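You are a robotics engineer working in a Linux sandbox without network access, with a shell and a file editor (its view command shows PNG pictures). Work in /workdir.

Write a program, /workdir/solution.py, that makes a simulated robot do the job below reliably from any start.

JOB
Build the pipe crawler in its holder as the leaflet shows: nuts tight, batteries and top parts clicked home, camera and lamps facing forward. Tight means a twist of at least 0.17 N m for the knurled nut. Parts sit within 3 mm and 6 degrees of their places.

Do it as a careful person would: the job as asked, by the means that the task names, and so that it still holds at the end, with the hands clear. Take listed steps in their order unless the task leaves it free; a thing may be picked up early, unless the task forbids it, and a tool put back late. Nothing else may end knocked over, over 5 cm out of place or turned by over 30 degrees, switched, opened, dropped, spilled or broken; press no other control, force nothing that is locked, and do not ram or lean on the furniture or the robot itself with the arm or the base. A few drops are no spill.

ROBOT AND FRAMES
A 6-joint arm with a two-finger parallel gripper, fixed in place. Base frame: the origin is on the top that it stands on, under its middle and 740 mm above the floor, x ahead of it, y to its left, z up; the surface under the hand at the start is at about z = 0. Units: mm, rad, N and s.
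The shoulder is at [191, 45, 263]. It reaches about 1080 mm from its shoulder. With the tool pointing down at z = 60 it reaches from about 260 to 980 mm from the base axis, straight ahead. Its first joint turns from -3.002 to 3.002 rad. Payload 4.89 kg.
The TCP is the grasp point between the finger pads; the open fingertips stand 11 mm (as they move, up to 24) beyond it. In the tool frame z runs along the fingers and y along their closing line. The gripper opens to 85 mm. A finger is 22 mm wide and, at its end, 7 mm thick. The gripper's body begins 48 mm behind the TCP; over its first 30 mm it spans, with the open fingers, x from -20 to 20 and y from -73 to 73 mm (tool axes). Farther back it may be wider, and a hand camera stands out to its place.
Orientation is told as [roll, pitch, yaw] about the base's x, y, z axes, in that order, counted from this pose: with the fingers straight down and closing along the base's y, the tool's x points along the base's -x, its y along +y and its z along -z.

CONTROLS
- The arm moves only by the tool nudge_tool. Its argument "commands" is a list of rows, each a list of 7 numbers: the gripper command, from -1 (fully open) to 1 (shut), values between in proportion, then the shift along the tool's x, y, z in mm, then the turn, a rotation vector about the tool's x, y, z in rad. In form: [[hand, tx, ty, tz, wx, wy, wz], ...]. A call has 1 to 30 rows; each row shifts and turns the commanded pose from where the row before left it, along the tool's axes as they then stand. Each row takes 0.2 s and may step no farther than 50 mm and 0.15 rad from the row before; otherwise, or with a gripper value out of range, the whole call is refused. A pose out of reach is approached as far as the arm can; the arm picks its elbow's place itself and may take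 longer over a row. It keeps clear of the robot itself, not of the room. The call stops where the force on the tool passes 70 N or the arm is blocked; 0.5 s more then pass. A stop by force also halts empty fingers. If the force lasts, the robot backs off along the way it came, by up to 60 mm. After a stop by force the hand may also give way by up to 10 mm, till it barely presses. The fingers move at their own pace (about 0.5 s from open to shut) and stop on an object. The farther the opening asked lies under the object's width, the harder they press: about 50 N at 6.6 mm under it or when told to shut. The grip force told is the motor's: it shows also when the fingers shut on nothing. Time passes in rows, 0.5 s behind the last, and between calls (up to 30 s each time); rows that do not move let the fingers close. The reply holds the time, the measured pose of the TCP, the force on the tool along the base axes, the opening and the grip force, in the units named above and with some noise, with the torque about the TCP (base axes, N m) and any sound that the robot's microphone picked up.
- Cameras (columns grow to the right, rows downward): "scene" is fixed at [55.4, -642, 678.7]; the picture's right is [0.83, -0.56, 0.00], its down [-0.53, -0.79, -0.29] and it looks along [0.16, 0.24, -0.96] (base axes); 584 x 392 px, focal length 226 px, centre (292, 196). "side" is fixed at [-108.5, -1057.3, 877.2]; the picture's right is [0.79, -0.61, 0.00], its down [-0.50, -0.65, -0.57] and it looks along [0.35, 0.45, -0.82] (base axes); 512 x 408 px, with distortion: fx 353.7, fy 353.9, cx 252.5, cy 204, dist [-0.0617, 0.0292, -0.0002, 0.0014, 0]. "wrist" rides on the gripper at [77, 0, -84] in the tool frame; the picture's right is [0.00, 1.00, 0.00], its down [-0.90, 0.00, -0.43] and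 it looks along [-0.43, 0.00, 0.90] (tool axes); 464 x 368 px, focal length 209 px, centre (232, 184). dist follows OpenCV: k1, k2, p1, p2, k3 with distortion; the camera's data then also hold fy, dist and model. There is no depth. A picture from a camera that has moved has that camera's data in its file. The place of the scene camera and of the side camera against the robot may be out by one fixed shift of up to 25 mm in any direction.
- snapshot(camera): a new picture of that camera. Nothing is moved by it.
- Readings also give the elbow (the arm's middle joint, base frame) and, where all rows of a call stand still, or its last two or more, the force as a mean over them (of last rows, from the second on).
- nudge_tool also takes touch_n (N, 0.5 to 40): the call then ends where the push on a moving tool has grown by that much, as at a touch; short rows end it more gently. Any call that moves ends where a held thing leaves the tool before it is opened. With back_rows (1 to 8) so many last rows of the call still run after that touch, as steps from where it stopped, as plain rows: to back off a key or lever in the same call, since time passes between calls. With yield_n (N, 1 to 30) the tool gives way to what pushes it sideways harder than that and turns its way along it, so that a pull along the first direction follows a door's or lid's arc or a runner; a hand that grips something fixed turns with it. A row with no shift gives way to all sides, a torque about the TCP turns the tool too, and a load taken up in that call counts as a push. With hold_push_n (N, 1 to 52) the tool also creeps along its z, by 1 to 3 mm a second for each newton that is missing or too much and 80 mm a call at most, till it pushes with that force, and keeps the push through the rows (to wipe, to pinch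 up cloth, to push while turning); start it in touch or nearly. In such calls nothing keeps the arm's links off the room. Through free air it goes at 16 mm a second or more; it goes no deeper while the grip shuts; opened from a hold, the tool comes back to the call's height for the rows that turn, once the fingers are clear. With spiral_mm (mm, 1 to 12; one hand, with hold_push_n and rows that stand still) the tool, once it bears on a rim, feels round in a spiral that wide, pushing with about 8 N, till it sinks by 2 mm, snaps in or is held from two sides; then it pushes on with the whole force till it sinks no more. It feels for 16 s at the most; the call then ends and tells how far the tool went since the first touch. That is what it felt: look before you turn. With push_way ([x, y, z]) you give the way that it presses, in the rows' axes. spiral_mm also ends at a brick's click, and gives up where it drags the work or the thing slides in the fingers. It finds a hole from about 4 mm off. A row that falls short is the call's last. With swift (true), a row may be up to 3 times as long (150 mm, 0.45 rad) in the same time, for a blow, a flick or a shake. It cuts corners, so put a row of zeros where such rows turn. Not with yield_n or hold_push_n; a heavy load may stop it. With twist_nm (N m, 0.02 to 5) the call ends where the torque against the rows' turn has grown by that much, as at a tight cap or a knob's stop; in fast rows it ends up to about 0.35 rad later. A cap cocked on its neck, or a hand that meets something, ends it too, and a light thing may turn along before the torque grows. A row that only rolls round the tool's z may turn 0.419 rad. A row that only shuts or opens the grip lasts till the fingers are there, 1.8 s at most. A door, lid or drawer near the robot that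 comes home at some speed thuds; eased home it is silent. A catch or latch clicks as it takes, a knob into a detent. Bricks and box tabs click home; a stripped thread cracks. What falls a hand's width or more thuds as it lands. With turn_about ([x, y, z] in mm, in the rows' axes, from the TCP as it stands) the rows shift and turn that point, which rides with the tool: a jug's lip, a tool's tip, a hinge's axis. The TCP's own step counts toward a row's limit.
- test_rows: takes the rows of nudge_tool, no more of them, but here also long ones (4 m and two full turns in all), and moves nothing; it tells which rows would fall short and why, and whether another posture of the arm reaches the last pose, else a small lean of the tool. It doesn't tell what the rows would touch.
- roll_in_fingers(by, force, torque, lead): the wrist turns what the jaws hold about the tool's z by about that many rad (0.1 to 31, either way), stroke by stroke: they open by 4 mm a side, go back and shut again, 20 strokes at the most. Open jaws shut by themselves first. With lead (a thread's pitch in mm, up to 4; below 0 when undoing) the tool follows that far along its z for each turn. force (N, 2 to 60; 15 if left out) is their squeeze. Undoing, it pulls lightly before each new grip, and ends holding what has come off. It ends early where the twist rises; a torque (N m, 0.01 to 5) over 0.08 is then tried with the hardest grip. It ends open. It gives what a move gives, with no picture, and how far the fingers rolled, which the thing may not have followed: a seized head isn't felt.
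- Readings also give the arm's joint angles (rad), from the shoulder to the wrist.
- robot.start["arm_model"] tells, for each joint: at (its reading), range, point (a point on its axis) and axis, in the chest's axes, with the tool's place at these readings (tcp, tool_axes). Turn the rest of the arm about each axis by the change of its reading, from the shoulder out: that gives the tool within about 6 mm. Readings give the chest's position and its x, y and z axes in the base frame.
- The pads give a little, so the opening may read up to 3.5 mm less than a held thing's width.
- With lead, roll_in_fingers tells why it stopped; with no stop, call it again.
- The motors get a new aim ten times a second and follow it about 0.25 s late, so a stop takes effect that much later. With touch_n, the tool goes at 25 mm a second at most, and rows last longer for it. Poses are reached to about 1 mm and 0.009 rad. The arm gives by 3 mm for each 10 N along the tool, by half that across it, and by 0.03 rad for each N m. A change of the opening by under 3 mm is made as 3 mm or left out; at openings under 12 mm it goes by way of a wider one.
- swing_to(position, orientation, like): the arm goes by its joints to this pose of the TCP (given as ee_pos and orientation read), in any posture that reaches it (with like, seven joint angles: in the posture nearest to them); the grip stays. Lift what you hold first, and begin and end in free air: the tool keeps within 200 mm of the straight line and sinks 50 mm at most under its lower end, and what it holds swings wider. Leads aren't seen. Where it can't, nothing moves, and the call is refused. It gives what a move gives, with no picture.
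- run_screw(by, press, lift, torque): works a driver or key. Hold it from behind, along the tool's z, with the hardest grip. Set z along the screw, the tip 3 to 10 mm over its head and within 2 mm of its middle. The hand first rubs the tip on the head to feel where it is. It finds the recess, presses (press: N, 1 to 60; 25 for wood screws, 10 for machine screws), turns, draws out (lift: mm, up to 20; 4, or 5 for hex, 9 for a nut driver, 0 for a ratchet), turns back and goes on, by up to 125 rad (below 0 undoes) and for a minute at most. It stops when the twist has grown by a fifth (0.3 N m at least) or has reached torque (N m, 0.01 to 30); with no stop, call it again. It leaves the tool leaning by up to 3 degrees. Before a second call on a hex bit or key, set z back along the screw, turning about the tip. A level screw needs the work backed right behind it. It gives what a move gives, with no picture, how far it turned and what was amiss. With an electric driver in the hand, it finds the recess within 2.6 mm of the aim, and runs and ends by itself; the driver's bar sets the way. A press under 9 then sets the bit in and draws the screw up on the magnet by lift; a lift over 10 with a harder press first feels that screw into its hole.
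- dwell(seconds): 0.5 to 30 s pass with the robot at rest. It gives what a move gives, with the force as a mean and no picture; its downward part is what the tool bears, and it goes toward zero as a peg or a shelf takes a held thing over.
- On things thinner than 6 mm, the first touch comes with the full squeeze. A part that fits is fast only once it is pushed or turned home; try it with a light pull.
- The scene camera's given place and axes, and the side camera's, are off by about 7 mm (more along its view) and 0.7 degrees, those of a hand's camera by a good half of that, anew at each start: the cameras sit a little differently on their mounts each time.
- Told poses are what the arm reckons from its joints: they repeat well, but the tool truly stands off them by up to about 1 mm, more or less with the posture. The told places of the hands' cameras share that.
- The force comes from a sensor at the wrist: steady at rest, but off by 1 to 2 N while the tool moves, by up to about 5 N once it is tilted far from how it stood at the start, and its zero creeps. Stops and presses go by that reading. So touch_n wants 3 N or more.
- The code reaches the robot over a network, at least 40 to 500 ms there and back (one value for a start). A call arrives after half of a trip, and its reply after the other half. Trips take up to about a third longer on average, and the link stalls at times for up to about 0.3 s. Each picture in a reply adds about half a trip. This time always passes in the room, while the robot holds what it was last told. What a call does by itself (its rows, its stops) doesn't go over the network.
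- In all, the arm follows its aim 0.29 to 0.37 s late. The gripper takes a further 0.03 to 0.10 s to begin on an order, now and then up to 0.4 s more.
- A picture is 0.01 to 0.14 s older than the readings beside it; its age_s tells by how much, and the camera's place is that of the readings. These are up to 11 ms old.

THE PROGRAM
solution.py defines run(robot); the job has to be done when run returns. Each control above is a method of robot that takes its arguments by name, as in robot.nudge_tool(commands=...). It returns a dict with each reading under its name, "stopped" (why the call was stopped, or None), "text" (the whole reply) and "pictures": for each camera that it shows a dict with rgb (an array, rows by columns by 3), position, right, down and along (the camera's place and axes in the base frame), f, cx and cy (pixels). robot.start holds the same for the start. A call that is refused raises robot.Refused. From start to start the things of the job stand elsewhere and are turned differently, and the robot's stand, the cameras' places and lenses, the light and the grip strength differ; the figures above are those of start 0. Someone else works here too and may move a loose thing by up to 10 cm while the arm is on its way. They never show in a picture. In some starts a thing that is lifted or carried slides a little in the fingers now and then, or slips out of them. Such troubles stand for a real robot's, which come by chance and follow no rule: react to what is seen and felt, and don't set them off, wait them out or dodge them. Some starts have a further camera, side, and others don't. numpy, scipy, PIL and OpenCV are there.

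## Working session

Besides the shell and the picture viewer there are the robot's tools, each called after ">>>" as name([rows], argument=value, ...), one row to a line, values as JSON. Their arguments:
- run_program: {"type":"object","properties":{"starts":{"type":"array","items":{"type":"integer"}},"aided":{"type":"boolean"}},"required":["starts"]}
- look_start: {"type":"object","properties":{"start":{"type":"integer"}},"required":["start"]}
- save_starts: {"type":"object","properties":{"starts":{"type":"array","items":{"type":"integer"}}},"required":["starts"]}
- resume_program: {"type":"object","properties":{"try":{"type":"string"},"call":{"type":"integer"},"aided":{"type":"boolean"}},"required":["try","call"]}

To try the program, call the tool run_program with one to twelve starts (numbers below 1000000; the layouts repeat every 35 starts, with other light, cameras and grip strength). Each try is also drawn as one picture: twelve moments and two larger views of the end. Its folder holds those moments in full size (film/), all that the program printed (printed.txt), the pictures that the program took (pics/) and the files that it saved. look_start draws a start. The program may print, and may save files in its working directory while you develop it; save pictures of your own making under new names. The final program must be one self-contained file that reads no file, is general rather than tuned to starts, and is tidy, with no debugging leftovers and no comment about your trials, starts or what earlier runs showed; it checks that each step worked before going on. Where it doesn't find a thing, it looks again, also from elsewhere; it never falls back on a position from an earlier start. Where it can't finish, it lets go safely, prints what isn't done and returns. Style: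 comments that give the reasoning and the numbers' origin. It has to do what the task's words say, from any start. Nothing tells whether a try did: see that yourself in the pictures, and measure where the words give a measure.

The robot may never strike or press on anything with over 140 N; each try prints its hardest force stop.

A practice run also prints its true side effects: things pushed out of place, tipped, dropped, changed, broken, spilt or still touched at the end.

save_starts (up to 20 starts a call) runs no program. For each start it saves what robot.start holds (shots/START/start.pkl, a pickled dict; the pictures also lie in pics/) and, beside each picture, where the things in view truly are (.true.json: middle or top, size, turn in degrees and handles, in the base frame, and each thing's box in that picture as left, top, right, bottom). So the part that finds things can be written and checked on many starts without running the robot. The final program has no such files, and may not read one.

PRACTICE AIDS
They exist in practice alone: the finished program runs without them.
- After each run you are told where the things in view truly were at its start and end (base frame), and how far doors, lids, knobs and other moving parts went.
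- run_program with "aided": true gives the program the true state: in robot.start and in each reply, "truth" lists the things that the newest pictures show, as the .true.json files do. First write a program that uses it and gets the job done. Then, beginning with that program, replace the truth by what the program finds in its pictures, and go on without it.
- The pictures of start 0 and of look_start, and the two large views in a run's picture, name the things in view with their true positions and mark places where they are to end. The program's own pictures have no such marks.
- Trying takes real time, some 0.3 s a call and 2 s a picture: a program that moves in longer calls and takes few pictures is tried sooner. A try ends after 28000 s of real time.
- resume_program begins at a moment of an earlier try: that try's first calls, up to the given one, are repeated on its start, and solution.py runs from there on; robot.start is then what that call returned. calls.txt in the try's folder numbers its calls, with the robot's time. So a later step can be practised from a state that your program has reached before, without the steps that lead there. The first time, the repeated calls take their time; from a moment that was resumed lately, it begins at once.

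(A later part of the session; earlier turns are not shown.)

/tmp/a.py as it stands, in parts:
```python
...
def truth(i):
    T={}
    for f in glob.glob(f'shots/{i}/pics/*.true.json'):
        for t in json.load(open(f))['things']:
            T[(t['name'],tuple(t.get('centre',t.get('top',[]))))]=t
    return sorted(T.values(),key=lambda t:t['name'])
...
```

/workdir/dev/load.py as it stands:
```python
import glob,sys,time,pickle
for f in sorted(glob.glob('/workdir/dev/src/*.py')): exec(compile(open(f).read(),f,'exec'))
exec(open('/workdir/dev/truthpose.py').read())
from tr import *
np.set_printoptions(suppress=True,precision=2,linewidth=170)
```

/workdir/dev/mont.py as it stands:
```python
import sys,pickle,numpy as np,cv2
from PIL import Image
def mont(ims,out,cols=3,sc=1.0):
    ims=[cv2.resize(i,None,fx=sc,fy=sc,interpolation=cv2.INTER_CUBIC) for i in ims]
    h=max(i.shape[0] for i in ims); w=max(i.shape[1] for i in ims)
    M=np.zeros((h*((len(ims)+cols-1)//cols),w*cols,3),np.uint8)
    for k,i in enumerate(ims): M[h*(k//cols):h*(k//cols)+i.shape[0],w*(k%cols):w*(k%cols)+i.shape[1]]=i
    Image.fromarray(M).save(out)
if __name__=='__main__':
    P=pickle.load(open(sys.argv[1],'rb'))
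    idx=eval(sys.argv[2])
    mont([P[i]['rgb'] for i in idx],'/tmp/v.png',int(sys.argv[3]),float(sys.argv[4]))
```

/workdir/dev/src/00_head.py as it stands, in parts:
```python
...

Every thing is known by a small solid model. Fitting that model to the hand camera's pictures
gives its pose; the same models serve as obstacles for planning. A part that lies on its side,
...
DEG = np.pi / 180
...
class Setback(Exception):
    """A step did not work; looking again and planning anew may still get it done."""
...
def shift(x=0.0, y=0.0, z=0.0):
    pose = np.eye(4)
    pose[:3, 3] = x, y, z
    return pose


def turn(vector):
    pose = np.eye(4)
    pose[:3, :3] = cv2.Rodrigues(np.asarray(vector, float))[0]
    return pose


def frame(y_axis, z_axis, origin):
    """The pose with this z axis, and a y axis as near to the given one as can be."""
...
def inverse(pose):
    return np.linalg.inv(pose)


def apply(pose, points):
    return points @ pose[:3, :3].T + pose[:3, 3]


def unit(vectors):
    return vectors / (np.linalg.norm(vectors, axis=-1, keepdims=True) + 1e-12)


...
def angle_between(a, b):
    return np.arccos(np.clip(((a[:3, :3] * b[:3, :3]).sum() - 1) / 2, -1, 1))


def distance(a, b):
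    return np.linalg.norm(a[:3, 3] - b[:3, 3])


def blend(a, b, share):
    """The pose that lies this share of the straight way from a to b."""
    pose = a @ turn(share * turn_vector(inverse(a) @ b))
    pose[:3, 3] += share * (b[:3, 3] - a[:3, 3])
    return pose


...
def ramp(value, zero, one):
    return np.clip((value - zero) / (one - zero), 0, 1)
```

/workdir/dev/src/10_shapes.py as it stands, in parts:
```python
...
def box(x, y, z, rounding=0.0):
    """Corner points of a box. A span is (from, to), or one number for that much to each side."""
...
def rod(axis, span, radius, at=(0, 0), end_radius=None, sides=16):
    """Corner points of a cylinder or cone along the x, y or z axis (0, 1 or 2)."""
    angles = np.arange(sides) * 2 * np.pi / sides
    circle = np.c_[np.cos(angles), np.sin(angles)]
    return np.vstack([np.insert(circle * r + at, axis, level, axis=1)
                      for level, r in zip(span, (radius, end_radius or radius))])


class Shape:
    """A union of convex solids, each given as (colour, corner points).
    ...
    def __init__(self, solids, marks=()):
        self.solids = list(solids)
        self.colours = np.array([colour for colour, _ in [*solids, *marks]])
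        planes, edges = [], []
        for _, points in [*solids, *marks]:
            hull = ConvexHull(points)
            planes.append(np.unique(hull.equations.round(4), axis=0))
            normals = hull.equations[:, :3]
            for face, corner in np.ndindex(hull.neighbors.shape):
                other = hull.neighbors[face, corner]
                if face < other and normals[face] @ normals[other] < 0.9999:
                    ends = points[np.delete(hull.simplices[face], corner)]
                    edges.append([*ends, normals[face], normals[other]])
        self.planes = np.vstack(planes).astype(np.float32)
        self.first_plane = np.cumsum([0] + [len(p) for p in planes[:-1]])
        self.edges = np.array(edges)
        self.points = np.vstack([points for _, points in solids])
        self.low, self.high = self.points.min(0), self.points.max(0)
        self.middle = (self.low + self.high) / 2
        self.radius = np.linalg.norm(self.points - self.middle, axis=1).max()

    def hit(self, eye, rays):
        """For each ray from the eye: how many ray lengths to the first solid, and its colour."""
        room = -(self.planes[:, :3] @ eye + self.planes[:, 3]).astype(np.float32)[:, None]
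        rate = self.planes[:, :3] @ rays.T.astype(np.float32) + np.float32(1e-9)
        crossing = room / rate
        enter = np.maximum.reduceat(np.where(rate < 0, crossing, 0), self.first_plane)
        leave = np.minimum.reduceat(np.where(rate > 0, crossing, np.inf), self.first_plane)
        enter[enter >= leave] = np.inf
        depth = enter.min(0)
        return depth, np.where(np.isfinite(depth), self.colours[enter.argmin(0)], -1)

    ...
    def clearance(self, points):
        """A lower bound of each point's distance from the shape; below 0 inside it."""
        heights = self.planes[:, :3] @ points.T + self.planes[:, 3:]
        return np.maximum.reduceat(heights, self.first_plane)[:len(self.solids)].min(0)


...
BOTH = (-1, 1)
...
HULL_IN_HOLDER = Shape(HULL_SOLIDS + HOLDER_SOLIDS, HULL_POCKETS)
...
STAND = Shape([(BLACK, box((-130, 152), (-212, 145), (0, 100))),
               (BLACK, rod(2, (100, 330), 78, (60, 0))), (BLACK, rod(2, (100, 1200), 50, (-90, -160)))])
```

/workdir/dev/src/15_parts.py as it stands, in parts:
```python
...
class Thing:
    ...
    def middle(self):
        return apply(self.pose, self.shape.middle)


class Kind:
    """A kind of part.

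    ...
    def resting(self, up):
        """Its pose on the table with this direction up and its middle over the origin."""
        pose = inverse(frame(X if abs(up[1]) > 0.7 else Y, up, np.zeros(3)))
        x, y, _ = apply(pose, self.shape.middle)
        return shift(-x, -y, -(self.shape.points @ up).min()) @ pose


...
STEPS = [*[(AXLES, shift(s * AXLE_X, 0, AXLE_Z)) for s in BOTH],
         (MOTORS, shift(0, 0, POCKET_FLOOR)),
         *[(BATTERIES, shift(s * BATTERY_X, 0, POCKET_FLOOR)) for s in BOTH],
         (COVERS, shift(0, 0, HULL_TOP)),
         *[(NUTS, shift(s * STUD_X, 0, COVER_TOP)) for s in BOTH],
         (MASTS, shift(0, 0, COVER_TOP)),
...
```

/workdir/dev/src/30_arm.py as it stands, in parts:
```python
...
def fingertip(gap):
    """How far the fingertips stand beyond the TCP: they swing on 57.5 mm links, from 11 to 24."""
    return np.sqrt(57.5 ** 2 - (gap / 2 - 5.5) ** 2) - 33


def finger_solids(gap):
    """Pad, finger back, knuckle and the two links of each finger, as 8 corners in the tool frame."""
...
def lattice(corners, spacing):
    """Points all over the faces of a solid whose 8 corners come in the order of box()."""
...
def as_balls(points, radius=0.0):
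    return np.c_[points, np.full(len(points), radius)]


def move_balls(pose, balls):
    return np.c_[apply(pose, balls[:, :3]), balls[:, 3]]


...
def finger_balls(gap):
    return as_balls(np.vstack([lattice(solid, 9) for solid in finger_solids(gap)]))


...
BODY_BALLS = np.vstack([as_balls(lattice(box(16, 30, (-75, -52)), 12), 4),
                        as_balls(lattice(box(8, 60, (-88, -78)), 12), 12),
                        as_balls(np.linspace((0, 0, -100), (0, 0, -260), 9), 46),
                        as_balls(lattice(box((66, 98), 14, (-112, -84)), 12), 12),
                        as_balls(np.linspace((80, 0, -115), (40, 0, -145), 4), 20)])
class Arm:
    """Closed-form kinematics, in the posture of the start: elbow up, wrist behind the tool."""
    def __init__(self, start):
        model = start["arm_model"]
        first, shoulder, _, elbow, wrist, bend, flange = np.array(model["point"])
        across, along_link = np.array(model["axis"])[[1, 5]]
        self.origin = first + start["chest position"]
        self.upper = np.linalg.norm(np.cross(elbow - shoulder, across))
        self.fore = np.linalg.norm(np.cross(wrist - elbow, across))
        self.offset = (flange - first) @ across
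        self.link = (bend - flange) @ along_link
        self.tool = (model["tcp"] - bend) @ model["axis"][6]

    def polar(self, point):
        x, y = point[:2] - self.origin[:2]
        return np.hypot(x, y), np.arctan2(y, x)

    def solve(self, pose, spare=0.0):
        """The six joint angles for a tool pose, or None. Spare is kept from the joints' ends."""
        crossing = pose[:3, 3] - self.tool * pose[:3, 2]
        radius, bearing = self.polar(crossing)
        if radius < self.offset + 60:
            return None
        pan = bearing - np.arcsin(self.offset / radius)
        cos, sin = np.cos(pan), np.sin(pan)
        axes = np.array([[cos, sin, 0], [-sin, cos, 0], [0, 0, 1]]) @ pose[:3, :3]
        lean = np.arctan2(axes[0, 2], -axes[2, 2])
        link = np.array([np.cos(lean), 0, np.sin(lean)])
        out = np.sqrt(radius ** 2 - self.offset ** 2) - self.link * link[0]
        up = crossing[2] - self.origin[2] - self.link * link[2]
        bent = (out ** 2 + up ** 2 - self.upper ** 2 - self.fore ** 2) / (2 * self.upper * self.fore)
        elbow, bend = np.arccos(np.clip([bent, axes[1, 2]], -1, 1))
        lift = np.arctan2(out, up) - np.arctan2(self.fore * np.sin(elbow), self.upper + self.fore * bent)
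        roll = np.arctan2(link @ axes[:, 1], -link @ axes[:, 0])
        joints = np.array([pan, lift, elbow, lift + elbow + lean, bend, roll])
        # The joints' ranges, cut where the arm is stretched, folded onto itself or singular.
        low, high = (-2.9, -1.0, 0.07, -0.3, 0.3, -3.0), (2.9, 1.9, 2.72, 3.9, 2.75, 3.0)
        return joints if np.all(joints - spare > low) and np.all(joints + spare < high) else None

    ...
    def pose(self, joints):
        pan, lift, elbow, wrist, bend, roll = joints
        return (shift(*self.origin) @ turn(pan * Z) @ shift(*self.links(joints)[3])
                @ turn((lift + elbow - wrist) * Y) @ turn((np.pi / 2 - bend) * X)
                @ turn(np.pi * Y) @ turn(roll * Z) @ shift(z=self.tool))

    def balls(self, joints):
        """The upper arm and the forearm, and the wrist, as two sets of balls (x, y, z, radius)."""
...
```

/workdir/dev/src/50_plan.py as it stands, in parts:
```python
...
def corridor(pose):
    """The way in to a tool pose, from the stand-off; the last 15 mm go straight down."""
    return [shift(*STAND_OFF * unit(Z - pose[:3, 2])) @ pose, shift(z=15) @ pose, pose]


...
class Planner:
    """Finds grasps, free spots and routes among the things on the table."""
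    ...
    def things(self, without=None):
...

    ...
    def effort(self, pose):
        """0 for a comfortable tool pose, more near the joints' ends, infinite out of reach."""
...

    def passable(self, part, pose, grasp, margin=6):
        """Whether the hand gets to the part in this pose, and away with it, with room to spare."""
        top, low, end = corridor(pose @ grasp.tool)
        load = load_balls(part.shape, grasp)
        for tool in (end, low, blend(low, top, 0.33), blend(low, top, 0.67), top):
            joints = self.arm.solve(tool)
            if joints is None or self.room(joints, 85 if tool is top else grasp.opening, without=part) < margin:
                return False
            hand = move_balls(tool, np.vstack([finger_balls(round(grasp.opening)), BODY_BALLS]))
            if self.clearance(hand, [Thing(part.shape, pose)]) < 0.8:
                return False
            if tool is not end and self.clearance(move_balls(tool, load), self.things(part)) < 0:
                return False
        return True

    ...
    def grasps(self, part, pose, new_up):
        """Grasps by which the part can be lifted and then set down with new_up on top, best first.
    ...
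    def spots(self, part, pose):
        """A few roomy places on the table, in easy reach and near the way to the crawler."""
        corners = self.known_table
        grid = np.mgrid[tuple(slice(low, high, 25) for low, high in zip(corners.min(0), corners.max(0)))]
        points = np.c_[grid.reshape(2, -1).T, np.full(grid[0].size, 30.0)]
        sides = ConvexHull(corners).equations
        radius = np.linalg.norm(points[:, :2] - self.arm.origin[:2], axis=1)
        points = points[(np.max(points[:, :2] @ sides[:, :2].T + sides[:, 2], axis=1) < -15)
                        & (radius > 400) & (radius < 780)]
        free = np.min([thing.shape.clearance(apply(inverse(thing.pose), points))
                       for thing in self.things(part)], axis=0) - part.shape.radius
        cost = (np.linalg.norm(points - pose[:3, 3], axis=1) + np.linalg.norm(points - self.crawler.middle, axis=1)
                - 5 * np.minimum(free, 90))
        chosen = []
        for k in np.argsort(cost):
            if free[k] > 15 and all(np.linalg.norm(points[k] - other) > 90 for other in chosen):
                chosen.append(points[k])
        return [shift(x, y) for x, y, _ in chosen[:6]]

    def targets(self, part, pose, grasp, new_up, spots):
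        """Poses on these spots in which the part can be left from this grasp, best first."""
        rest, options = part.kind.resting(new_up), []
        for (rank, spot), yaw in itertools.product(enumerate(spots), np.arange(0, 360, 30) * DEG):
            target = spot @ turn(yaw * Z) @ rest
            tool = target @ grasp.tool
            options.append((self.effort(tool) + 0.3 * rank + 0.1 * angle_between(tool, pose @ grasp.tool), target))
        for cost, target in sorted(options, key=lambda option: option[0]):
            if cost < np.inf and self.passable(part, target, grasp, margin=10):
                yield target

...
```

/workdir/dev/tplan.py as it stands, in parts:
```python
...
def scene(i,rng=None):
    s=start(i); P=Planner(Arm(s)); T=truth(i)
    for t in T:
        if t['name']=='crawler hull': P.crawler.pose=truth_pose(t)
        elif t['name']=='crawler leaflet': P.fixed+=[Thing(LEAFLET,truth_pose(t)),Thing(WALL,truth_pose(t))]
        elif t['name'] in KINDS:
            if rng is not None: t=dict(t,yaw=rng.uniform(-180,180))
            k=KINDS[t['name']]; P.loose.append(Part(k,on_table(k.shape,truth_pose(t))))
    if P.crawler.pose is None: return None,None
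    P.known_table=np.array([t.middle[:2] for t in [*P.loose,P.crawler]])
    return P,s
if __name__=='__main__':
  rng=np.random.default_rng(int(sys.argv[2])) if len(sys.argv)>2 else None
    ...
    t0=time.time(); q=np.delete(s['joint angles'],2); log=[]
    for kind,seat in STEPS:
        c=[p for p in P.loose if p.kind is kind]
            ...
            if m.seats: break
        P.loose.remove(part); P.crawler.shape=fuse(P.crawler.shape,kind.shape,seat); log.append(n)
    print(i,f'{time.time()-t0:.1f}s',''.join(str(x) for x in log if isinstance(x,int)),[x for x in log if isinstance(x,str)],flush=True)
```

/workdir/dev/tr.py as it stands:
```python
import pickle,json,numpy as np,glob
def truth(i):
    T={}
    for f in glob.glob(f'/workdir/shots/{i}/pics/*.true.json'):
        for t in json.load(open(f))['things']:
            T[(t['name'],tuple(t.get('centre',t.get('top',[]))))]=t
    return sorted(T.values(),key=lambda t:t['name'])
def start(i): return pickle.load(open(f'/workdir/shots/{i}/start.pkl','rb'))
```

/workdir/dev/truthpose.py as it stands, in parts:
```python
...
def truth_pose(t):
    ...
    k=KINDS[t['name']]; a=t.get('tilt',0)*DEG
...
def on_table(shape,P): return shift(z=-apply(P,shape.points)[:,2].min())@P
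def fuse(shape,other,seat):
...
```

```bash
cd /workdir/dev; cat > tdbg.py <<'EOF'
import sys; a=sys.argv; sys.argv=a[:1]
exec(open('tplan.py').read().split("if __name__")[0])
P,s=scene(int(a[1])); k=[x for n,x in KINDS.items() if a[2] in n][0]
for part in [p for p in P.loose if p.kind is k]:
    print(part.middle,P.arm.polar(part.middle),'spots',[x[:2,3].round() for x in P.spots(part,part.pose)])
    def opened(part,pose,g):
        t=pose@g.tool; res=[]
        for tool in corridor(t)[::-1]:
            q=P.arm.solve(tool); 
            if q is None: res.append(None); continue
            L,W=P.arm.balls(q); body=move_balls(tool,BODY_BALLS); f=move_balls(tool,finger_balls(round(g.width+12)))
            res.append([round(x) for x in (P.clearance(np.vstack([body,f,W]),P.things(part)),P.clearance(L[6:],P.things(part)),(cdist(body[:,:3],L[:,:3])-body[:,3:]-L[:,3]).min(),P.clearance(np.vstack([body,f]),[part]))])
        print(g.width,g.tool[:3,3].round(),t[:3,2].round(2),round(P.effort(t),1),res,q.round(2))
    P.opened=opened
    list(P.grasps(part,part.pose,part.pose[2,:3]))
    break
EOF
python3 tdbg.py 0 axle | head -14; python3 tdbg.py 4 cover | head
```

```text
[ 282. -315.   33.] (np.float64(385.17171495321406), np.float64(-0.9571564690022849)) spots []
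16 [ 5. 40. 32.] [-0.32  0.16 -0.93] 0.0 [[40, 40, 63, 4], [40, 40, 63, 6], [40, 40, 65, 40]] [-1.06  0.18  2.18  2.05  1.78 -0.58]
16 [ 3. 40. 32.] [-0.22  0.11 -0.97] 0.1 [[40, 40, 70, 4], [40, 40, 70, 6], [40, 40, 70, 40]] [-1.11  0.1   2.27  2.18  1.72 -0.64]
16 [  2. -40.  32.] [-0.11  0.05 -0.99] 0.0 [[27, 40, 73, 4], [31, 40, 73, 6], [40, 40, 73, 40]] [-1.31  0.11  2.28  2.31  1.66 -0.85]
16 [  3. -40.  32.] [-0.22  0.11 -0.97] 0.0 [[26, 40, 66, 4], [31, 40, 66, 6], [40, 40, 66, 40]] [-1.25  0.18  2.19  2.19  1.74 -0.78]
16 [ 6. 40. 31.] [-0.42  0.21 -0.88] 0.0 [[40, 40, 59, 3], [40, 40, 59, 6], [40, 40, 61, 40]] [-1.02  0.26  2.08  1.92  1.83 -0.51]
16 [  5. -40.  32.] [-0.32  0.16 -0.93] 0.0 [[26, 40, 57, 4], [31, 40, 57, 6], [40, 40, 58, 40]] [-1.2   0.25  2.1   2.07  1.82 -0.71]
16 [ 8. 40. 30.] [-0.52  0.25 -0.82] 0.0 [[40, 40, 55, 1], [40, 40, 55, 6], [40, 40, 58, 40]] [-0.99  0.34  1.99  1.79  1.87 -0.45]
16 [  6. -40.  31.] [-0.42  0.21 -0.88] 0.0 [[24, 40, 49, 3], [31, 40, 49, 6], [40, 40, 51, 40]] [-1.15  0.32  2.01  1.94  1.88 -0.64]
17.6 [ 0. -5. 13.] [ 0.16  0.32 -0.93] 0.0 [[39, 40, 71, 0], [40, 40, 71, 5], [40, 40, 72, 39]] [-1.47  0.17  2.25  2.11  1.38  0.52]
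16 [  2. -40.  32.] [-0.11  0.05 -0.99] 0.3 [[27, 40, 73, 4], [31, 40, 73, 6], [40, 40, 73, 40]] [-1.31  0.11  2.28  2.31  1.66  2.29]
16 [ 5. 40. 32.] [-0.32  0.16 -0.93] 0.4 [[40, 40, 71, 4], [40, 40, 71, 6], [40, 40, 71, 40]] [-1.06  0.18  2.18  2.05  1.78  2.57]
16 [  3. -40.  32.] [-0.22  0.11 -0.97] 0.3 [[26, 40, 72, 4], [31, 40, 72, 6], [40, 40, 72, 40]] [-1.25  0.18  2.19  2.19  1.74  2.36]
16 [  8. -40.  30.] [-0.52  0.25 -0.82] 0.0 [[20, 40, 43, 1], [29, 40, 43, 6], [40, 40, 46, 40]] [-1.11  0.4   1.92  1.81  1.93 -0.57]
[ 958. -329.   17.] (np.float64(956.3363477354607), np.float64(-0.3510848216387991)) spots []
58 [-43.   0.  25.] [ 0.07 -0.35 -0.93] 0.0 [[-4, 40, 68, 6], [2, 40, 68, 6], [16, 40, 68, 40]] [-0.36  1.22  0.59  2.02  1.88  0.97]
58 [-5.  0. 25.] [ 0.12 -0.56 -0.82] 0.0 [[-26, 40, 60, 4], [-19, 40, 60, 6], [-8, 40, 60, 40]] [-0.34  1.25  0.65  2.25  2.08  0.93]
58 [-44.   0.  25.] [ 0.1  -0.46 -0.88] 0.0 [[-24, 40, 65, 6], [-20, 40, 65, 6], [-5, 40, 64, 40]] [-0.33  1.2   0.69  2.16  1.98  0.97]
58 [-4.  0. 25.] [ 0.1  -0.46 -0.88] 0.2 [[-5, 40, 65, 6], [1, 40, 65, 6], [14, 40, 65, 40]] [-0.37  1.26  0.56  2.11  1.97  0.93]
58 [-42.   0.  25.] [ 0.05 -0.24 -0.97] 0.3 [[14, 40, 71, 6], [21, 40, 71, 6], [38, 40, 71, 40]] [-0.4   1.27  0.45  1.86  1.77  0.95]
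58 [-77.   0.  25.] [ 0.05 -0.24 -0.97] 0.0 [[-3, 40, 71, 6], [3, 40, 71, 6], [21, 40, 71, 40]] [-0.36  1.2   0.59  1.93  1.78  0.98]
58 [-45.   0.  25.] [ 0.12 -0.56 -0.82] 0.0 [[-44, 40, 60, 6], [-40, 40, 60, 6], [-28, 40, 59, 40]] [-0.3   1.19  0.76  2.29  2.1   0.97]
58 [-43.   0.  25.] [ 0.07 -0.35 -0.93] 0.2 [[-4, 40, 68, 6], [2, 40, 68, 6], [16, 40, 68, 40]] [-0.36  1.22  0.59  2.02  1.88 -2.18]
58 [-6.  0. 24.] [ 0.14 -0.65 -0.74] 0.0 [[-47, 40, 55, -3], [-41, 40, 55, 5], [-31, 40, 54, 40]] [-0.31  1.26  0.71  2.39  2.19  0.91]Exception ignored on flushing sys.stdout:
BrokenPipeError: [Errno 32] Broken pipe
Exception ignored on flushing sys.stdout:
BrokenPipeError: [Errno 32] Broken pipe
```

```bash
cd /workdir/dev; python3 - <<'EOF'
s=open('src/50_plan.py').read()
s=s.replace("axis=0) - part.shape.radius\n","axis=0) - 0.7 * part.shape.radius\n").replace("if free[k] > 15 and","if free[k] > 20 and")
s=s.replace("""    def passable(self, part, pose, grasp, margin=6):""","""    def passable(self, part, pose, grasp, margin=6, load_margin=-10):""")
s=s.replace("""            if tool is not end and self.clearance(move_balls(tool, load), self.things(part)) < 0:""","""            if self.clearance(move_balls(tool, load), self.things(part)) < load_margin:""")
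s=s.replace("grasp, margin=10)","grasp, margin=10, load_margin=20)")
open('src/50_plan.py','w').write(s)
s=open('tplan.py').read()
s=s.replace("    return P,s\n","    P.known_table=np.vstack([P.known_table,apply(P.crawler.pose,box(250,230,0))[:,:2]])\n    return P,s\n")
open('tplan.py','w').write(s)
EOF
(timeout 550 python3 tplan.py "range(35)" > /tmp/a.txt &  timeout 550 python3 tplan.py "range(35)" 1 > /tmp/b.txt; wait); grep -v "no hull" /tmp/a.txt;  grep -E "FAIL|ROUTE" /tmp/b.txt
```

```text
0 12.0s 1213211133222 ['ROUTE wheel axle', 'ROUTE battery pack', 'ROUTE battery pack', 'ROUTE camera mast', 'ROUTE camera head']
1 9.3s 1112311132323 ['ROUTE antenna']
3 10.1s 1113311123322 ['eff wheel axle 2.5 r=293', 'eff battery pack 2.7 r=411', 'eff battery pack 2.6 r=414']
4 16.4s 1113221133222 ['eff wheel axle 2.4 r=298', 'ROUTE cover']
6 12.6s 1213311232323 []
10 10.3s 1113211223322 ['eff battery pack 2.5 r=369']
11 8.8s 1112211123322 []
12 8.7s 1212212132320 ['FAIL head lamp r=1053 x-az=-35 n=0']
13 13.2s 1112211223222 ['eff gear motor 2.3 r=326']
14 10.6s 1222311122232 []
15 11.6s 1213311132323 []
18 19.1s 1212312032322 ['FAIL knurled nut r=669 x-az=-173 n=0']
20 12.9s 1102221133223 ['FAIL gear motor r=469 x-az=118 n=0']
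21 9.0s 1113311122322 ['eff gear motor 2.3 r=325', 'eff battery pack 2.3 r=410']
22 11.3s 1113211123332 ['eff wheel axle 2.3 r=292', 'eff gear motor 2.0 r=339']
23 8.0s 1112211133233 ['eff camera mast 2.3 r=400', 'ROUTE head lamp', 'eff head lamp 2.6 r=413', 'ROUTE head lamp']
25 8.3s 1113312222323 []
26 12.0s 1112211122323 []
27 7.6s 1112222222322 []
28 9.6s 1212211133232 ['ROUTE wheel axle', 'eff battery pack 2.5 r=403']
32 13.3s 1113211133322 ['eff wheel axle 2.3 r=303']
33 17.0s 1122311232222 []
34 18.0s 1213212133322 ['ROUTE wheel axle']
0 20.3s 1213311122233 ['ROUTE wheel axle', 'ROUTE battery pack', 'ROUTE battery pack', 'ROUTE camera head']
4 11.5s 1112221133322 ['eff wheel axle 2.3 r=298', 'ROUTE antenna', 'ROUTE head lamp']
6 12.4s 1212211233322 ['ROUTE wheel axle']
14 18.3s 1220311133233 ['FAIL battery pack r=440 x-az=-73 n=0']
15 8.4s 1212311122223 ['eff battery pack 2.4 r=480', 'ROUTE battery pack']
18 14.8s 1113212032323 ['eff wheel axle 2.7 r=277', 'FAIL knurled nut r=669 x-az=80 n=0']
23 8.9s 1112211122323 ['eff camera mast 2.5 r=251', 'eff antenna 2.4 r=405', 'ROUTE head lamp', 'ROUTE head lamp']
25 10.5s 1112212222330 ['FAIL head lamp r=1034 x-az=141 n=0']
33 13.9s 1123211232232 ['ROUTE head lamp']
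```

```bash
cd /workdir/dev; python3 tdbg.py 20 motor | head -8 | cut -c1-200; cat > tdbg2.py <<'EOF'
import sys; a=sys.argv; sys.argv=a[:1]
src=open('tplan.py').read()
exec(src.split("if __name__")[0])
old=Planner.route
def route(self,start,goal,gap,load=NO_LOAD,without=None):
    try: return old(self,start,goal,gap,load,without)
    except Setback:
        print(start,goal)
        raised = self.arm.solve(frame(Y, -Z, (self.arm.origin[0] + 600, 0, 400)))
        for q0 in (start,goal):
            out=[]
            for sh in (0,.1,.2,.4,.7,1):
                q=q0+sh*(raised-q0)*(0,1,1,1,1,0); L,W=self.arm.balls(q); T=self.arm.pose(q); body=move_balls(T,BODY_BALLS)
                b=np.vstack([body,W,L[6:],move_balls(T,finger_balls(round(gap)))])
                c=[(round(self.clearance(b,[t])),k) for k,t in enumerate(self.things(without))]
                out.append((min(c),round((cdist(body[:,:3],L[:,:3])-body[:,3:]-L[:,3]).min())))
            print('   ',out)
        raise
Planner.route=route
sys.argv=a; exec("if 1"+src.split("if __name__=='__main__'")[1])
EOF
python3 tdbg2.py "[0,1,4,23]"; python3 -c "
exec(open('load.py').read())
for i in (18,20,14):
    T=truth(i); L=[truth_pose(t) for t in T if 'leaf' in t['name']]
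    for t in T:
        if L and abs(apply(inverse(L[0]),np.array(t['centre']))[1])<90: print(i,t['name'],apply(inverse(L[0]),np.array(t['centre'])))
"
```

```text
[ 397.  -327.    18.5] (np.float64(469.4307403653919), np.float64(-0.770334524332743)) spots [array([ 284., -394.]), array([ 359., -344.]), array([ 409., -244.]), array([ 359., -444.]), array([ 459., 
34 [ 0.  0. 34.] [ 0.  0. -1.] 0.0 [[6, 40, 73, 6], [7, 40, 73, 6], [40, 40, 73, 40]] [-1.06  0.27  2.22  2.49  1.57 -0.78]
34 [ 0.  2. 34.] [ 0.12 -0.03 -0.99] 0.0 [[7, 40, 73, 6], [8, 40, 73, 6], [40, 40, 73, 40]] [-1.12  0.23  2.32  2.63  1.48 -0.84]
34 [ 0. -2. 34.] [-0.12  0.03 -0.99] 0.0 [[4, 40, 73, 6], [7, 40, 73, 6], [40, 40, 73, 40]] [-1.01  0.31  2.13  2.35  1.65 -0.72]
34 [ 0. -3. 34.] [-0.23  0.07 -0.97] 0.0 [[1, 40, 69, 6], [5, 40, 69, 6], [40, 40, 69, 40]] [-0.96  0.37  2.03  2.2   1.72 -0.67]
34 [ 0. -4. 34.] [-0.34  0.1  -0.93] 0.0 [[-2, 40, 62, 6], [4, 40, 62, 6], [40, 40, 63, 40]] [-0.92  0.43  1.93  2.06  1.79 -0.61]
35.8 [ 0.  0. 27.] [ 0.  0. -1.] 0.0 [[5, 40, 73, 6], [14, 40, 73, 6], [40, 40, 73, 40]] [-1.06  0.28  2.23  2.51  1.57  0.79]
35.8 [-1.  0. 27.] [ 0.03  0.12 -0.99] 0.0 [[8, 40, 73, 6], [15, 40, 73, 6], [40, 40, 73, 40]] [-1.11  0.3   2.17  2.38  1.49  0.73]
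[-1.8   0.09  2.32  2.41  1.57 -0.75] [-1.38  0.54  1.66  2.2   1.57  0.19]
    [((13, 0), 73), ((12, 0), 73), ((13, 0), 73), ((13, 0), 73), ((12, 0), 73), ((13, 0), 73)]
    [((40, 0), 73), ((40, 0), 73), ((40, 0), 73), ((40, 0), 73), ((40, 0), 73), ((40, 0), 73)]
[-1.58  0.75  1.44  1.53  1.92 -0.41] [-2.08  0.85  1.42  1.23  1.09  0.27]
    [((40, 0), 54), ((40, 0), 58), ((40, 0), 62), ((40, 0), 71), ((40, 0), 73), ((40, 0), 73)]
    [((21, 0), 68), ((6, 0), 68), ((-9, 0), 69), ((-37, 0), 70), ((-43, 0), 72), ((-42, 0), 73)]
[-1.92  0.98  1.19  0.98  1.4   0.06] [-1.8   0.24  2.23  2.47  1.57  0.3 ]
    [((40, 0), 72), ((40, 0), 72), ((40, 0), 72), ((12, 0), 73), ((-8, 0), 73), ((-8, 0), 73)]
    [((13, 0), 73), ((13, 0), 73), ((13, 0), 73), ((13, 0), 73), ((13, 0), 73), ((13, 0), 73)]
[-2.07  0.93  1.27  1.1   1.07  0.24] [-1.77  0.39  2.02  2.4   1.57  0.85]
    [((40, 0), 67), ((23, 0), 68), ((7, 0), 69), ((-27, 0), 70), ((-41, 0), 72), ((-40, 0), 73)]
    [((19, 0), 73), ((19, 0), 73), ((19, 0), 73), ((19, 0), 73), ((19, 0), 73), ((19, 0), 73)]
[-2.05  1.    1.15  1.01  1.05  0.22] [-1.75  0.44  1.94  2.38  1.57  2.43]
    [((40, 0), 67), ((40, 0), 68), ((24, 0), 68), ((-13, 0), 70), ((-36, 0), 72), ((-37, 0), 73)]
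    [((21, 0), 73), ((21, 0), 73), ((21, 0), 73), ((21, 0), 73), ((21, 0), 73), ((21, 0), 73)]
0 5.2s 1213211133222 ['ROUTE wheel axle', 'ROUTE battery pack', 'ROUTE battery pack', 'ROUTE camera mast', 'ROUTE camera head']
[-0.46  0.85  1.23  2.08  1.57 -0.46] [-0.62  0.77  1.86  3.26  1.17 -0.48]
    [((40, 0), 73), ((40, 0), 73), ((40, 0), 73), ((40, 0), 73), ((40, 0), 73), ((40, 0), 73)]
    [((22, 1), 67), ((18, 1), 69), ((27, 1), 70), ((40, 0), 71), ((40, 0), 72), ((40, 0), 73)]
1 3.3s 1112311132323 ['ROUTE antenna']
[-0.4   1.27  0.45  1.86  1.77  0.95] [-0.21  0.3   2.21  2.43  1.8   1.89]
    [((38, 2), 71), ((34, 1), 71), ((17, 1), 72), ((40, 0), 73), ((40, 0), 73), ((40, 0), 73)]
    [((40, 0), 71), ((35, 1), 71), ((32, 1), 71), ((33, 1), 72), ((40, 0), 73), ((37, 2), 73)]
4 5.9s 1113221133222 ['eff wheel axle 2.4 r=298', 'ROUTE cover']
[-1.55  0.16  2.7   3.18  1.4  -0.48] [-1.77  0.73  1.76  1.45  0.8   0.38]
    [((24, 0), 72), ((40, 0), 72), ((40, 0), 72), ((40, 0), 73), ((40, 0), 73), ((34, 2), 73)]
    [((27, 2), 64), ((10, 2), 65), ((-4, 2), 66), ((-22, 2), 68), ((-18, 2), 71), ((14, 2), 73)]
[-1.26  0.2   2.57  3.03  1.84  0.8 ] [-1.82  0.73  1.76  1.42  0.84  0.35]
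    [((40, 0), 70), ((40, 0), 70), ((40, 0), 71), ((40, 0), 72), ((40, 0), 73), ((40, 0), 73)]
    [((27, 2), 64), ((10, 2), 65), ((-4, 2), 66), ((-21, 2), 68), ((-18, 2), 71), ((9, 0), 73)]
23 4.2s 1112211133233 ['eff camera mast 2.3 r=400', 'ROUTE head lamp', 'eff head lamp 2.6 r=413', 'ROUTE head lamp']
18 battery pack [133.86 -61.71  12.  ]
18 crawler cover [355.95  37.37  18.  ]
18 gear motor [-154.77  -80.64   19.  ]
20 camera mast [447.74 -51.27  12.  ]
20 head lamp [264.38 -86.34  10.  ]
14 head lamp [217.52 -33.87  10.  ]
14 wheel axle [ 71.18 -77.9   33.  ]Exception ignored on flushing sys.stdout:
BrokenPipeError: [Errno 32] Broken pipe
```

```bash
cd /workdir/dev; rm -f /tmp/v.png; cat > t4.py <<'EOF'
exec(open('load.py').read())
from mont import mont
out=[]
for i in (0,3,6,23,18,20,14,1,12,25,28,33):
    H=[truth_pose(t) for t in truth(i) if 'hull' in t['name']][0]; im=0
    for cam in ('scene','side'):
        p=start(i)['pictures'][cam]; C=np.array([p['right'],p['down'],p['along']]).T
        K=np.array([[p['f'],0,p['cx']],[0,p.get('fy',p['f']),p['cy']],[0,0,1]])
        y,x=np.mgrid[600:-600:-5,-1000:1000:5]; q=(apply(H,np.c_[x.ravel(),y.ravel(),np.full(x.size,0.)])-p['position'])@C
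        u=cv2.projectPoints(q,np.zeros(3),np.zeros(3),K,np.array(p.get('dist',[0.]*5),float))[0].reshape(240,400,2).astype(np.float32)
        a=cv2.remap((255*(p['rgb']/255)**.8).astype(np.uint8),u,None,1); im=np.where(a>0,a,im).astype(np.uint8)
    im[::40,::3]=(0,255,0); im[::3,::40]=(0,255,0)
    b=apply(inverse(H),np.array([60.,0,0])); cv2.circle(im,(int((b[0]+1000)/5),int((600-b[1])/5)),5,(255,0,255),-1); cv2.putText(im,str(i),(3,18),0,.6,(255,0,255),2)
    out.append(im)
mont(out,'/tmp/v.png',4)
EOF
python3 t4.py
```

```text
(no output)
```

View /tmp/v.png

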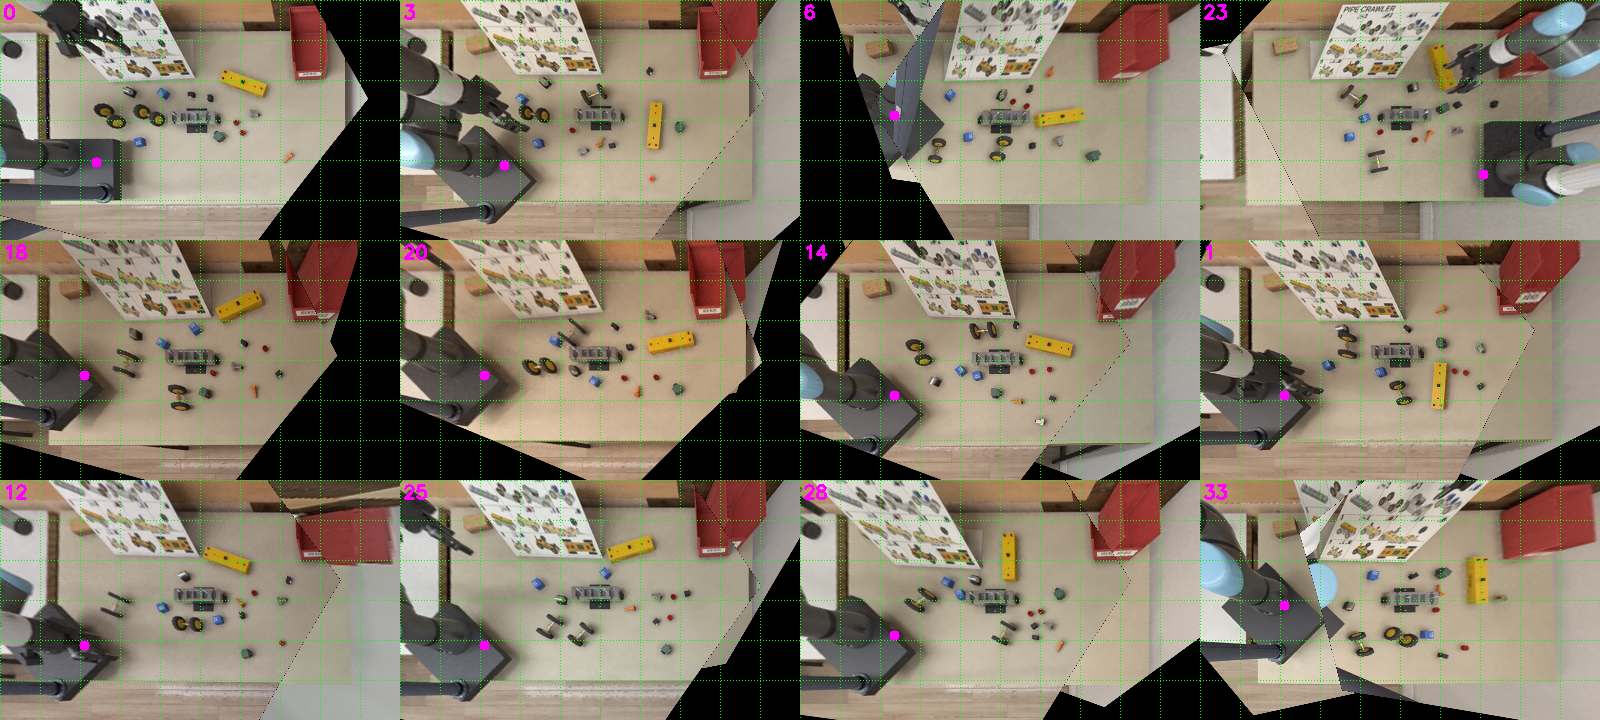

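```bash
cd /workdir/dev; python3 - <<'EOF'
s=open('src/10_shapes.py').read()
s=s.replace("rod(2, (100, 1200), 50, (-90, -160))","rod(2, (100, 1200), 36, (-90, -160))")
s=s.replace('''    def hit(self, eye, rays):''','''    def joined(self, other, pose):
        """This shape with another one fixed to it in this pose."""
        return Shape(*[own + [(colour, apply(pose, points)) for colour, points in added]
                       for own, added in ((self.solids, other.solids), (self.marks, other.marks))])

    def hit(self, eye, rays):''')
s=s.replace("self.solids = list(solids)","self.solids, self.marks = list(solids), list(marks)")
open('src/10_shapes.py','w').write(s)
s=open('src/30_arm.py').read()
s=s.replace("(-2.9, -1.0, 0.07,","(-2.9, -0.35, 0.07,")
s=s.replace('''    def solve(self, pose, spare=0.0):
        """The six joint angles for a tool pose, or None. Spare is kept from the joints' ends."""''','''    def solve(self, pose):
        """The six joint angles for a tool pose, or None."""''')
s=s.replace("np.all(joints - spare > low) and np.all(joints + spare < high)","np.all(joints > low) and np.all(joints < high)")
open('src/30_arm.py','w').write(s)
s=open('src/15_parts.py').read()
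s=s.rstrip()+'''
FINISHED = functools.reduce(lambda shape, step: shape.joined(step[0].shape, step[1]), STEPS, HULL_IN_HOLDER)


'''
open('src/15_parts.py','w').write(s)
EOF
cat > src/50_plan.py <<'EOF'
# ------------------------------------------------------------------------------------- planning

Grasp = collections.namedtuple("Grasp", "tool width opening")      # the tool in the part's frame
Move = collections.namedtuple("Move", "source grasp target seats")
NO_LOAD = np.zeros((0, 4))
STAND_OFF = 85      # from here the camera has the part in full view, and the hand is above the others
TIP_ROOM = 2.5      # between fingertip and table: twice what the arm's reckoning may be out
OVERHANG = 230      # how far hand and wrist may stray from the work, into a room that is unknown


def corridor(pose):
    """The way in to a tool pose, from the stand-off; the last 15 mm go straight down."""
    return [shift(*STAND_OFF * unit(Z - pose[:3, 2])) @ pose, shift(z=15) @ pose, pose]


def load_balls(shape, grasp):
    return move_balls(inverse(grasp.tool), as_balls(lattice(box(*zip(shape.low, shape.high)), 14)))


def turns_needed(up):
    """How many quarter turns stand a part upright."""
    return int(round(1 - up[2]))


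def beyond(corners, points):
    """How far each point lies outside the polygon round these corners, seen from above."""
    sides = ConvexHull(np.array(corners)[:, :2], qhull_options="QJ").equations
    return (points[:, :2] @ sides[:, :2].T + sides[:, 2]).max(1)


def clearance(balls, things):
    """The least distance between the balls and the things, up to 40 mm."""
    least = 40.0
    for thing in things:
        away = np.linalg.norm(balls[:, :3] - thing.middle, axis=1) - balls[:, 3]
        near = balls[away < thing.shape.radius + least]
        if len(near):
            least = min(least, (thing.clearance(near[:, :3]) - near[:, 3]).min())
    return least


class Planner:
    """Finds grasps, free spots and routes among the things on the table."""

    def __init__(self, arm, tool):
        self.arm = arm
        self.fixed = [Thing(STAND, np.eye(4))]
        self.crawler = Thing(HULL_IN_HOLDER)
        self.loose = []
        self.on_table = []          # points where the table is known to be
        self.visited = [arm.origin, tool[:3, 3], tool[:3, 3] + 20 * X, tool[:3, 3] + 20 * Y]
        self.barred = []            # tool poses that did not work out
        self.daring = False         # whether tight and skewed grasps count too

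    def things(self, without=None):
        return [thing for thing in [*self.fixed, self.crawler, *self.loose]
                if thing is not without and thing.pose is not None]

    def room(self, joints, gap, load=NO_LOAD, without=None):
        """How near the robot and its load come to a thing, its bulk to the table or to itself."""
        pose = self.arm.pose(joints)
        long_links, wrist = self.arm.balls(joints)
        body = move_balls(pose, BODY_BALLS)
        front = np.vstack([body, wrist])
        bulk = np.vstack([front, long_links[6:]])
        balls = np.vstack([bulk, move_balls(pose, np.vstack([finger_balls(round(gap)), load]))])
        return min(clearance(balls, self.things(without)), (bulk[:, 2] - bulk[:, 3]).min(),
                   (cdist(body[:, :3], long_links[:, :3]) - body[:, 3:] - long_links[:, 3]).min(),
                   OVERHANG - (beyond(self.on_table + self.visited, front) + front[:, 3]).max())

    def effort(self, pose):
        """0 for a comfortable tool pose, more near the joints' ends, infinite out of reach."""
        joints = [self.arm.solve(step) for step in corridor(pose)[::2]]
        if any(q is None for q in joints) or any(
                distance(pose, other) < 15 and angle_between(pose, other) < 0.2 for other in self.barred):
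            return np.inf
        return max(3 * ramp(-pan, 1.5, 2) + 2 * ramp(elbow, 0.5, 0) + 3 * ramp(elbow, 2.35, 2.75)
                   + ramp(abs(bend - np.pi / 2), 0.6, 1.3) + ramp(abs(roll), 1.5, 3) / 2
                   for pan, _, elbow, _, bend, roll in joints)

    def passable(self, part, pose, grasp, margin, load_margin):
        """Whether the hand gets to the part in this pose, and away with it, with room to spare."""
        top, low, end = corridor(pose @ grasp.tool)
        load = load_balls(part.shape, grasp)
        hand = np.vstack([finger_balls(round(grasp.opening)), BODY_BALLS])
        for tool in (end, low, blend(low, top, 0.33), blend(low, top, 0.67), top):
            joints = self.arm.solve(tool)
            if (joints is None or self.room(joints, 85 if tool is top else grasp.opening, without=part) < margin
                    or clearance(move_balls(tool, hand), [Thing(part.shape, pose)]) < 0.8
                    or clearance(move_balls(tool, load), self.things(part)) < load_margin):
                return False
        return True

    def opened(self, part, pose, grasp):
        """The grasp with the widest opening that gets through, or None."""
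        for spare, margin in [(22, 6), (12, 6)] + [(8, 2)] * self.daring:
            wide = grasp._replace(opening=min(grasp.width + spare, 85))
            # The load is taken as a box, which may well reach into a close neighbour.
            if self.passable(part, pose, wide, margin, load_margin=-10):
                return wide
        return None

    def seating(self, part, pose, seat):
        """The move that takes an upright part from above and straight to its seat, or None."""
        if pose[2, 2] < 0.97:
            return None
        closing, tips, width = part.kind.hold
        options = []
        for side in BOTH:
            grasp = Grasp(frame(side * closing, -Z, tips + fingertip(width) * Z), width, width + 7)
            sources, targets = [sorted((self.effort(at @ twin @ grasp.tool), k) for k, twin
                                       in enumerate(part.kind.twins)) for at in (pose, seat)]
            options += [(first + second, grasp, pose @ part.kind.twins[i], seat @ part.kind.twins[j])
                        for first, i in sources for second, j in targets[:2] if first + second < np.inf]
        for _, grasp, source, target in sorted(options, key=lambda option: option[0]):
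            if self.room(self.arm.solve(target @ grasp.tool), grasp.opening, without=part) > 0.5:
                wide = self.opened(part, source, grasp)
                if wide:
                    return Move(source, wide, target, True)
        return None

    def grasps(self, part, pose, new_up=None):
        """Grasps to lift the part by and set it down as it lies, or with new_up on top; best first.

        The pads close along a level line and the tool leans about that line, so the part can be
        tipped by the difference between the lean at which it is taken and that at which it is left.
        """
        up, options = pose[2, :3], []
        skews = (0, -0.18, 0.18, -0.35, 0.35) if self.daring and new_up is None else (0,)
        new_up = up if new_up is None else new_up
        for rank, (closing, middle, width) in enumerate(part.kind.grips):
            if max(abs(closing @ up), abs(closing @ new_up)) > 0.25:
                continue
            corners = np.vstack([*finger_solids(width), *finger_solids(min(width + 22, 85))])
            for side, lean, skew in itertools.product(BOTH, np.arange(-70, 71, 7) * DEG, skews):
                level = apply(turn(skew * up), unit(closing - up * (closing @ up)))
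                back = np.cos(lean) * up + np.sin(lean) * np.cross(level, up)
                if back @ new_up < np.cos(71 * DEG):
                    continue
                # The pads reach half their width past the middle, unless the table is in the way.
                tool = frame(side * level, -back, middle) @ shift(z=11 - fingertip(width))
                for way in (up, new_up):
                    lowest = (apply(tool, corners) @ way).min() - (part.shape.points @ way).min()
                    tool = shift(*way * max(0, TIP_ROOM - lowest)) @ tool
                x, _, z = apply(inverse(tool), np.array(middle, float))
                if abs(x) < 10.5 and z < fingertip(width) - 1:
                    cost = self.effort(pose @ tool) + 0.15 * rank + 5 * abs(skew) + 2 - back @ (up + new_up)
                    options.append((cost, Grasp(tool, width + 20 * abs(skew), 85)))
        for cost, grasp in sorted(options, key=lambda option: option[0]):
            grasp = cost < np.inf and self.opened(part, pose, grasp)
            if grasp:
                yield grasp

    def spots(self, part, pose):
        """A few roomy places on the table, in easy reach and near the way to the crawler."""
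        polar = np.array(list(itertools.product(np.arange(400, 781, 25), np.arange(-1.7, 2.6, 0.04))))
        points = self.arm.origin * (1, 1, 0) + 30 * Z + polar[:, :1] * np.c_[
            np.cos(polar[:, 1]), np.sin(polar[:, 1]), np.zeros(len(polar))]
        points = points[beyond(self.on_table, points) < -10]
        others = [*self.things(part), Thing(FINISHED, self.crawler.pose)]
        free = np.min([thing.clearance(points) for thing in others], axis=0) - 0.7 * part.shape.radius
        cost = cdist(points, [pose[:3, 3], self.crawler.middle]).sum(1) - 6 * np.minimum(free, 90)
        chosen = []
        for k in np.argsort(cost):
            if len(chosen) < 6 and free[k] > 25 and all(np.linalg.norm(points[k] - p) > 90 for p in chosen):
                chosen.append(points[k])
        return [shift(x, y) for x, y, _ in chosen]

    def transfers(self, part, pose, new_up=None):
        """Moves that leave the part on a free spot, as it lies or with new_up on top; best first."""
        rest = part.kind.resting(pose[2, :3] if new_up is None else new_up)
        targets = [(0.3 * rank, spot @ turn(yaw * DEG * Z) @ rest)
                   for rank, spot in enumerate(self.spots(part, pose)) for yaw in range(0, 360, 30)]
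        for grasp in itertools.islice(self.grasps(part, pose, new_up), 6):
            costs = [cost + self.effort(target @ grasp.tool) + 0.1 * angle_between(target, pose)
                     for cost, target in targets]
            free = (targets[k][1] for k in np.argsort(costs) if costs[k] < np.inf
                    and self.passable(part, targets[k][1], grasp, margin=10, load_margin=20))
            yield from (Move(pose, grasp, target, False) for target in itertools.islice(free, 6))

    def first_move(self, part, pose, seat, moves):
        """The first of this many moves that bring the part from this pose to its seat, or None."""
        if moves == 1:
            return self.seating(part, pose, seat)
        needed = turns_needed(pose[2, :3])
        ups = [up for up in part.kind.ups if turns_needed(up) == needed - 1] + [None] * (moves > needed + 1)
        return next((move for up in ups for move in self.transfers(part, pose, up)
                     if self.first_move(part, move.target, seat, moves - 1)), None)

    def next_move(self, part, seat):
        """The part's next move toward its seat: with room to spare if it can be, else more daring."""
        least = turns_needed(part.pose[2, :3]) + 1
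        for self.daring, moves in itertools.product((False, True), (least, least + 1)):
            move = self.first_move(part, part.pose, seat, moves)
            if move:
                return move
        return None

    def move_aside(self, part):
        """A move that takes the part to a free spot, or None."""
        for self.daring in (False, True):
            for move in self.transfers(part, part.pose):
                return move
        return None

    def hemmed_in(self, part):
        """Whether the crawler, once it has its wheels, would leave the part no room to be taken."""
        built = Thing(FINISHED, self.crawler.pose)
        near = clearance(as_balls(apply(part.pose, part.shape.points)), [built])
        if not 8 < near < 40:
            return near <= 8
        self.daring, self.fixed = False, [*self.fixed, built]
        grasp = next(self.grasps(part, part.pose), None)
        self.fixed.pop()
        return grasp is None

    def route(self, start, goal, gap, load=NO_LOAD, without=None):
        """Tool poses from these joint angles to those: straight, else by way of a raised posture.

        Away from its ends a route keeps 25 mm from everything known, if it can, and so 80 mm above
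        the table: that clears any loose part, also one that has been moved unseen.
        """
        hand = np.vstack([finger_balls(round(gap)), load])[:, :3]

        def spare(joints):
            lowest = apply(self.arm.pose(joints), hand)[:, 2].min()
            return min(self.room(joints, gap, load, without), lowest - 55)

        ends = [(self.arm.pose(joints), spare(joints)) for joints in (start, goal)]
        detours = [(0, 600), *itertools.product((0.12, 0.25, 0.45, 0.7, 1), (600, 430, 780))]
        for margin, swing, (share, radius) in itertools.product((25, 10), (0, 1), detours):
            raised = self.arm.solve(frame(Y, -Z, (self.arm.origin[0] + radius, 0, 400)))
            raised[0] = self.arm.polar(self.on_table[0] if self.on_table else self.visited[1])[1]
            vias = [start, *[q + share * (raised - q) * (swing, 1, 1, 1, 1, 0) for q in (start, goal)], goal]
            # A step of the path shifts the hand by 30 mm or so.
            path = np.vstack([np.linspace(a, b, int(np.abs((b - a) * (30, 25, 18, 12, 12, 5)).max()) + 2)
                              for a, b in zip(vias, vias[1:])])
            if all(spare(q) >= min(margin, *[least - 3 + margin / 125 * distance(self.arm.pose(q), end)
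                                             for end, least in ends]) for q in path):
                return [self.arm.pose(q) for q in path]
        raise Setback("no free route")


EOF
python3 - <<'EOF'
s=open('src/15_parts.py').read()
s=s.replace('''        return apply(self.pose, self.shape.middle)
''','''        return apply(self.pose, self.shape.middle)

    def clearance(self, points):
        return self.shape.clearance(apply(inverse(self.pose), points))
''')
open('src/15_parts.py','w').write(s)
s=open('tplan.py').read()
s=s.replace("P=Planner(Arm(s))","P=Planner(Arm(s),shift(*s['ee_pos']))")
a=s.index("    P.known_table=np.array"); b=s.index("    return P,s\n")
s=s[:a]+"    P.on_table=[t.middle for t in [P.crawler,*P.loose]]+list(apply(P.crawler.pose,box(250,230,0)))\n"+s[b:]
s=s.replace("    for kind,seat in STEPS:","""    for part in P.loose:
        if P.hemmed_in(part):
            m=P.move_aside(part); log.append(f'aside {part.kind.name} {bool(m) or "FAIL"}')
            if m: part.pose=m.target
    for kind,seat in STEPS:""")
s=s.replace("            n+=1\n","            n+=1\n            if P.daring: log.append('daring '+kind.name)\n")
s=s.replace("fuse(P.crawler.shape,kind.shape,seat)","P.crawler.shape.joined(kind.shape,seat)").replace("if e>2:","if e>3:")
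open('tplan.py','w').write(s)
EOF
export OMP_NUM_THREADS=1 OPENBLAS_NUM_THREADS=1
(timeout 550 python3 tplan.py "range(35)" > /tmp/a.txt &  timeout 550 python3 tplan.py "range(35)" 1 > /tmp/b.txt; wait); grep -v "no hull" /tmp/a.txt;  grep -E "FAIL|ROUTE" /tmp/b.txt
```

```text
0 5.6s 1213211133322 []
1 4.0s 1112311132323 []
3 6.0s 1113311123322 ['aside wheel axle True']
4 8.8s 1113301133223 ['FAIL cover r=956 x-az=-58 n=0']
6 6.9s 1213311232323 []
10 5.2s 1113211223322 []
11 4.0s 1112211123322 []
12 4.6s 1212212133323 ['daring head lamp']
13 5.1s 1112211223222 []
14 6.5s 1222311122232 ['aside battery pack True']
15 8.3s 1213311132323 []
18 5.6s 1212312132322 ['aside knurled nut True']
20 5.4s 1112221133223 ['aside gear motor True', 'aside wheel axle True']
21 4.3s 1113311122322 []
22 4.5s 1112211133332 ['aside battery pack True']
23 5.6s 1112211133233 ['eff head lamp 3.6 r=400']
25 4.6s 1113312222323 []
26 5.4s 1112211122333 []
27 3.2s 1112222222322 []
28 4.6s 1212211133332 []
32 5.1s 1113211133322 []
33 5.6s 1122311232222 []
34 7.2s 1213212133322 []
4 6.4s 1112201133322 ['FAIL cover r=956 x-az=148 n=0']
```

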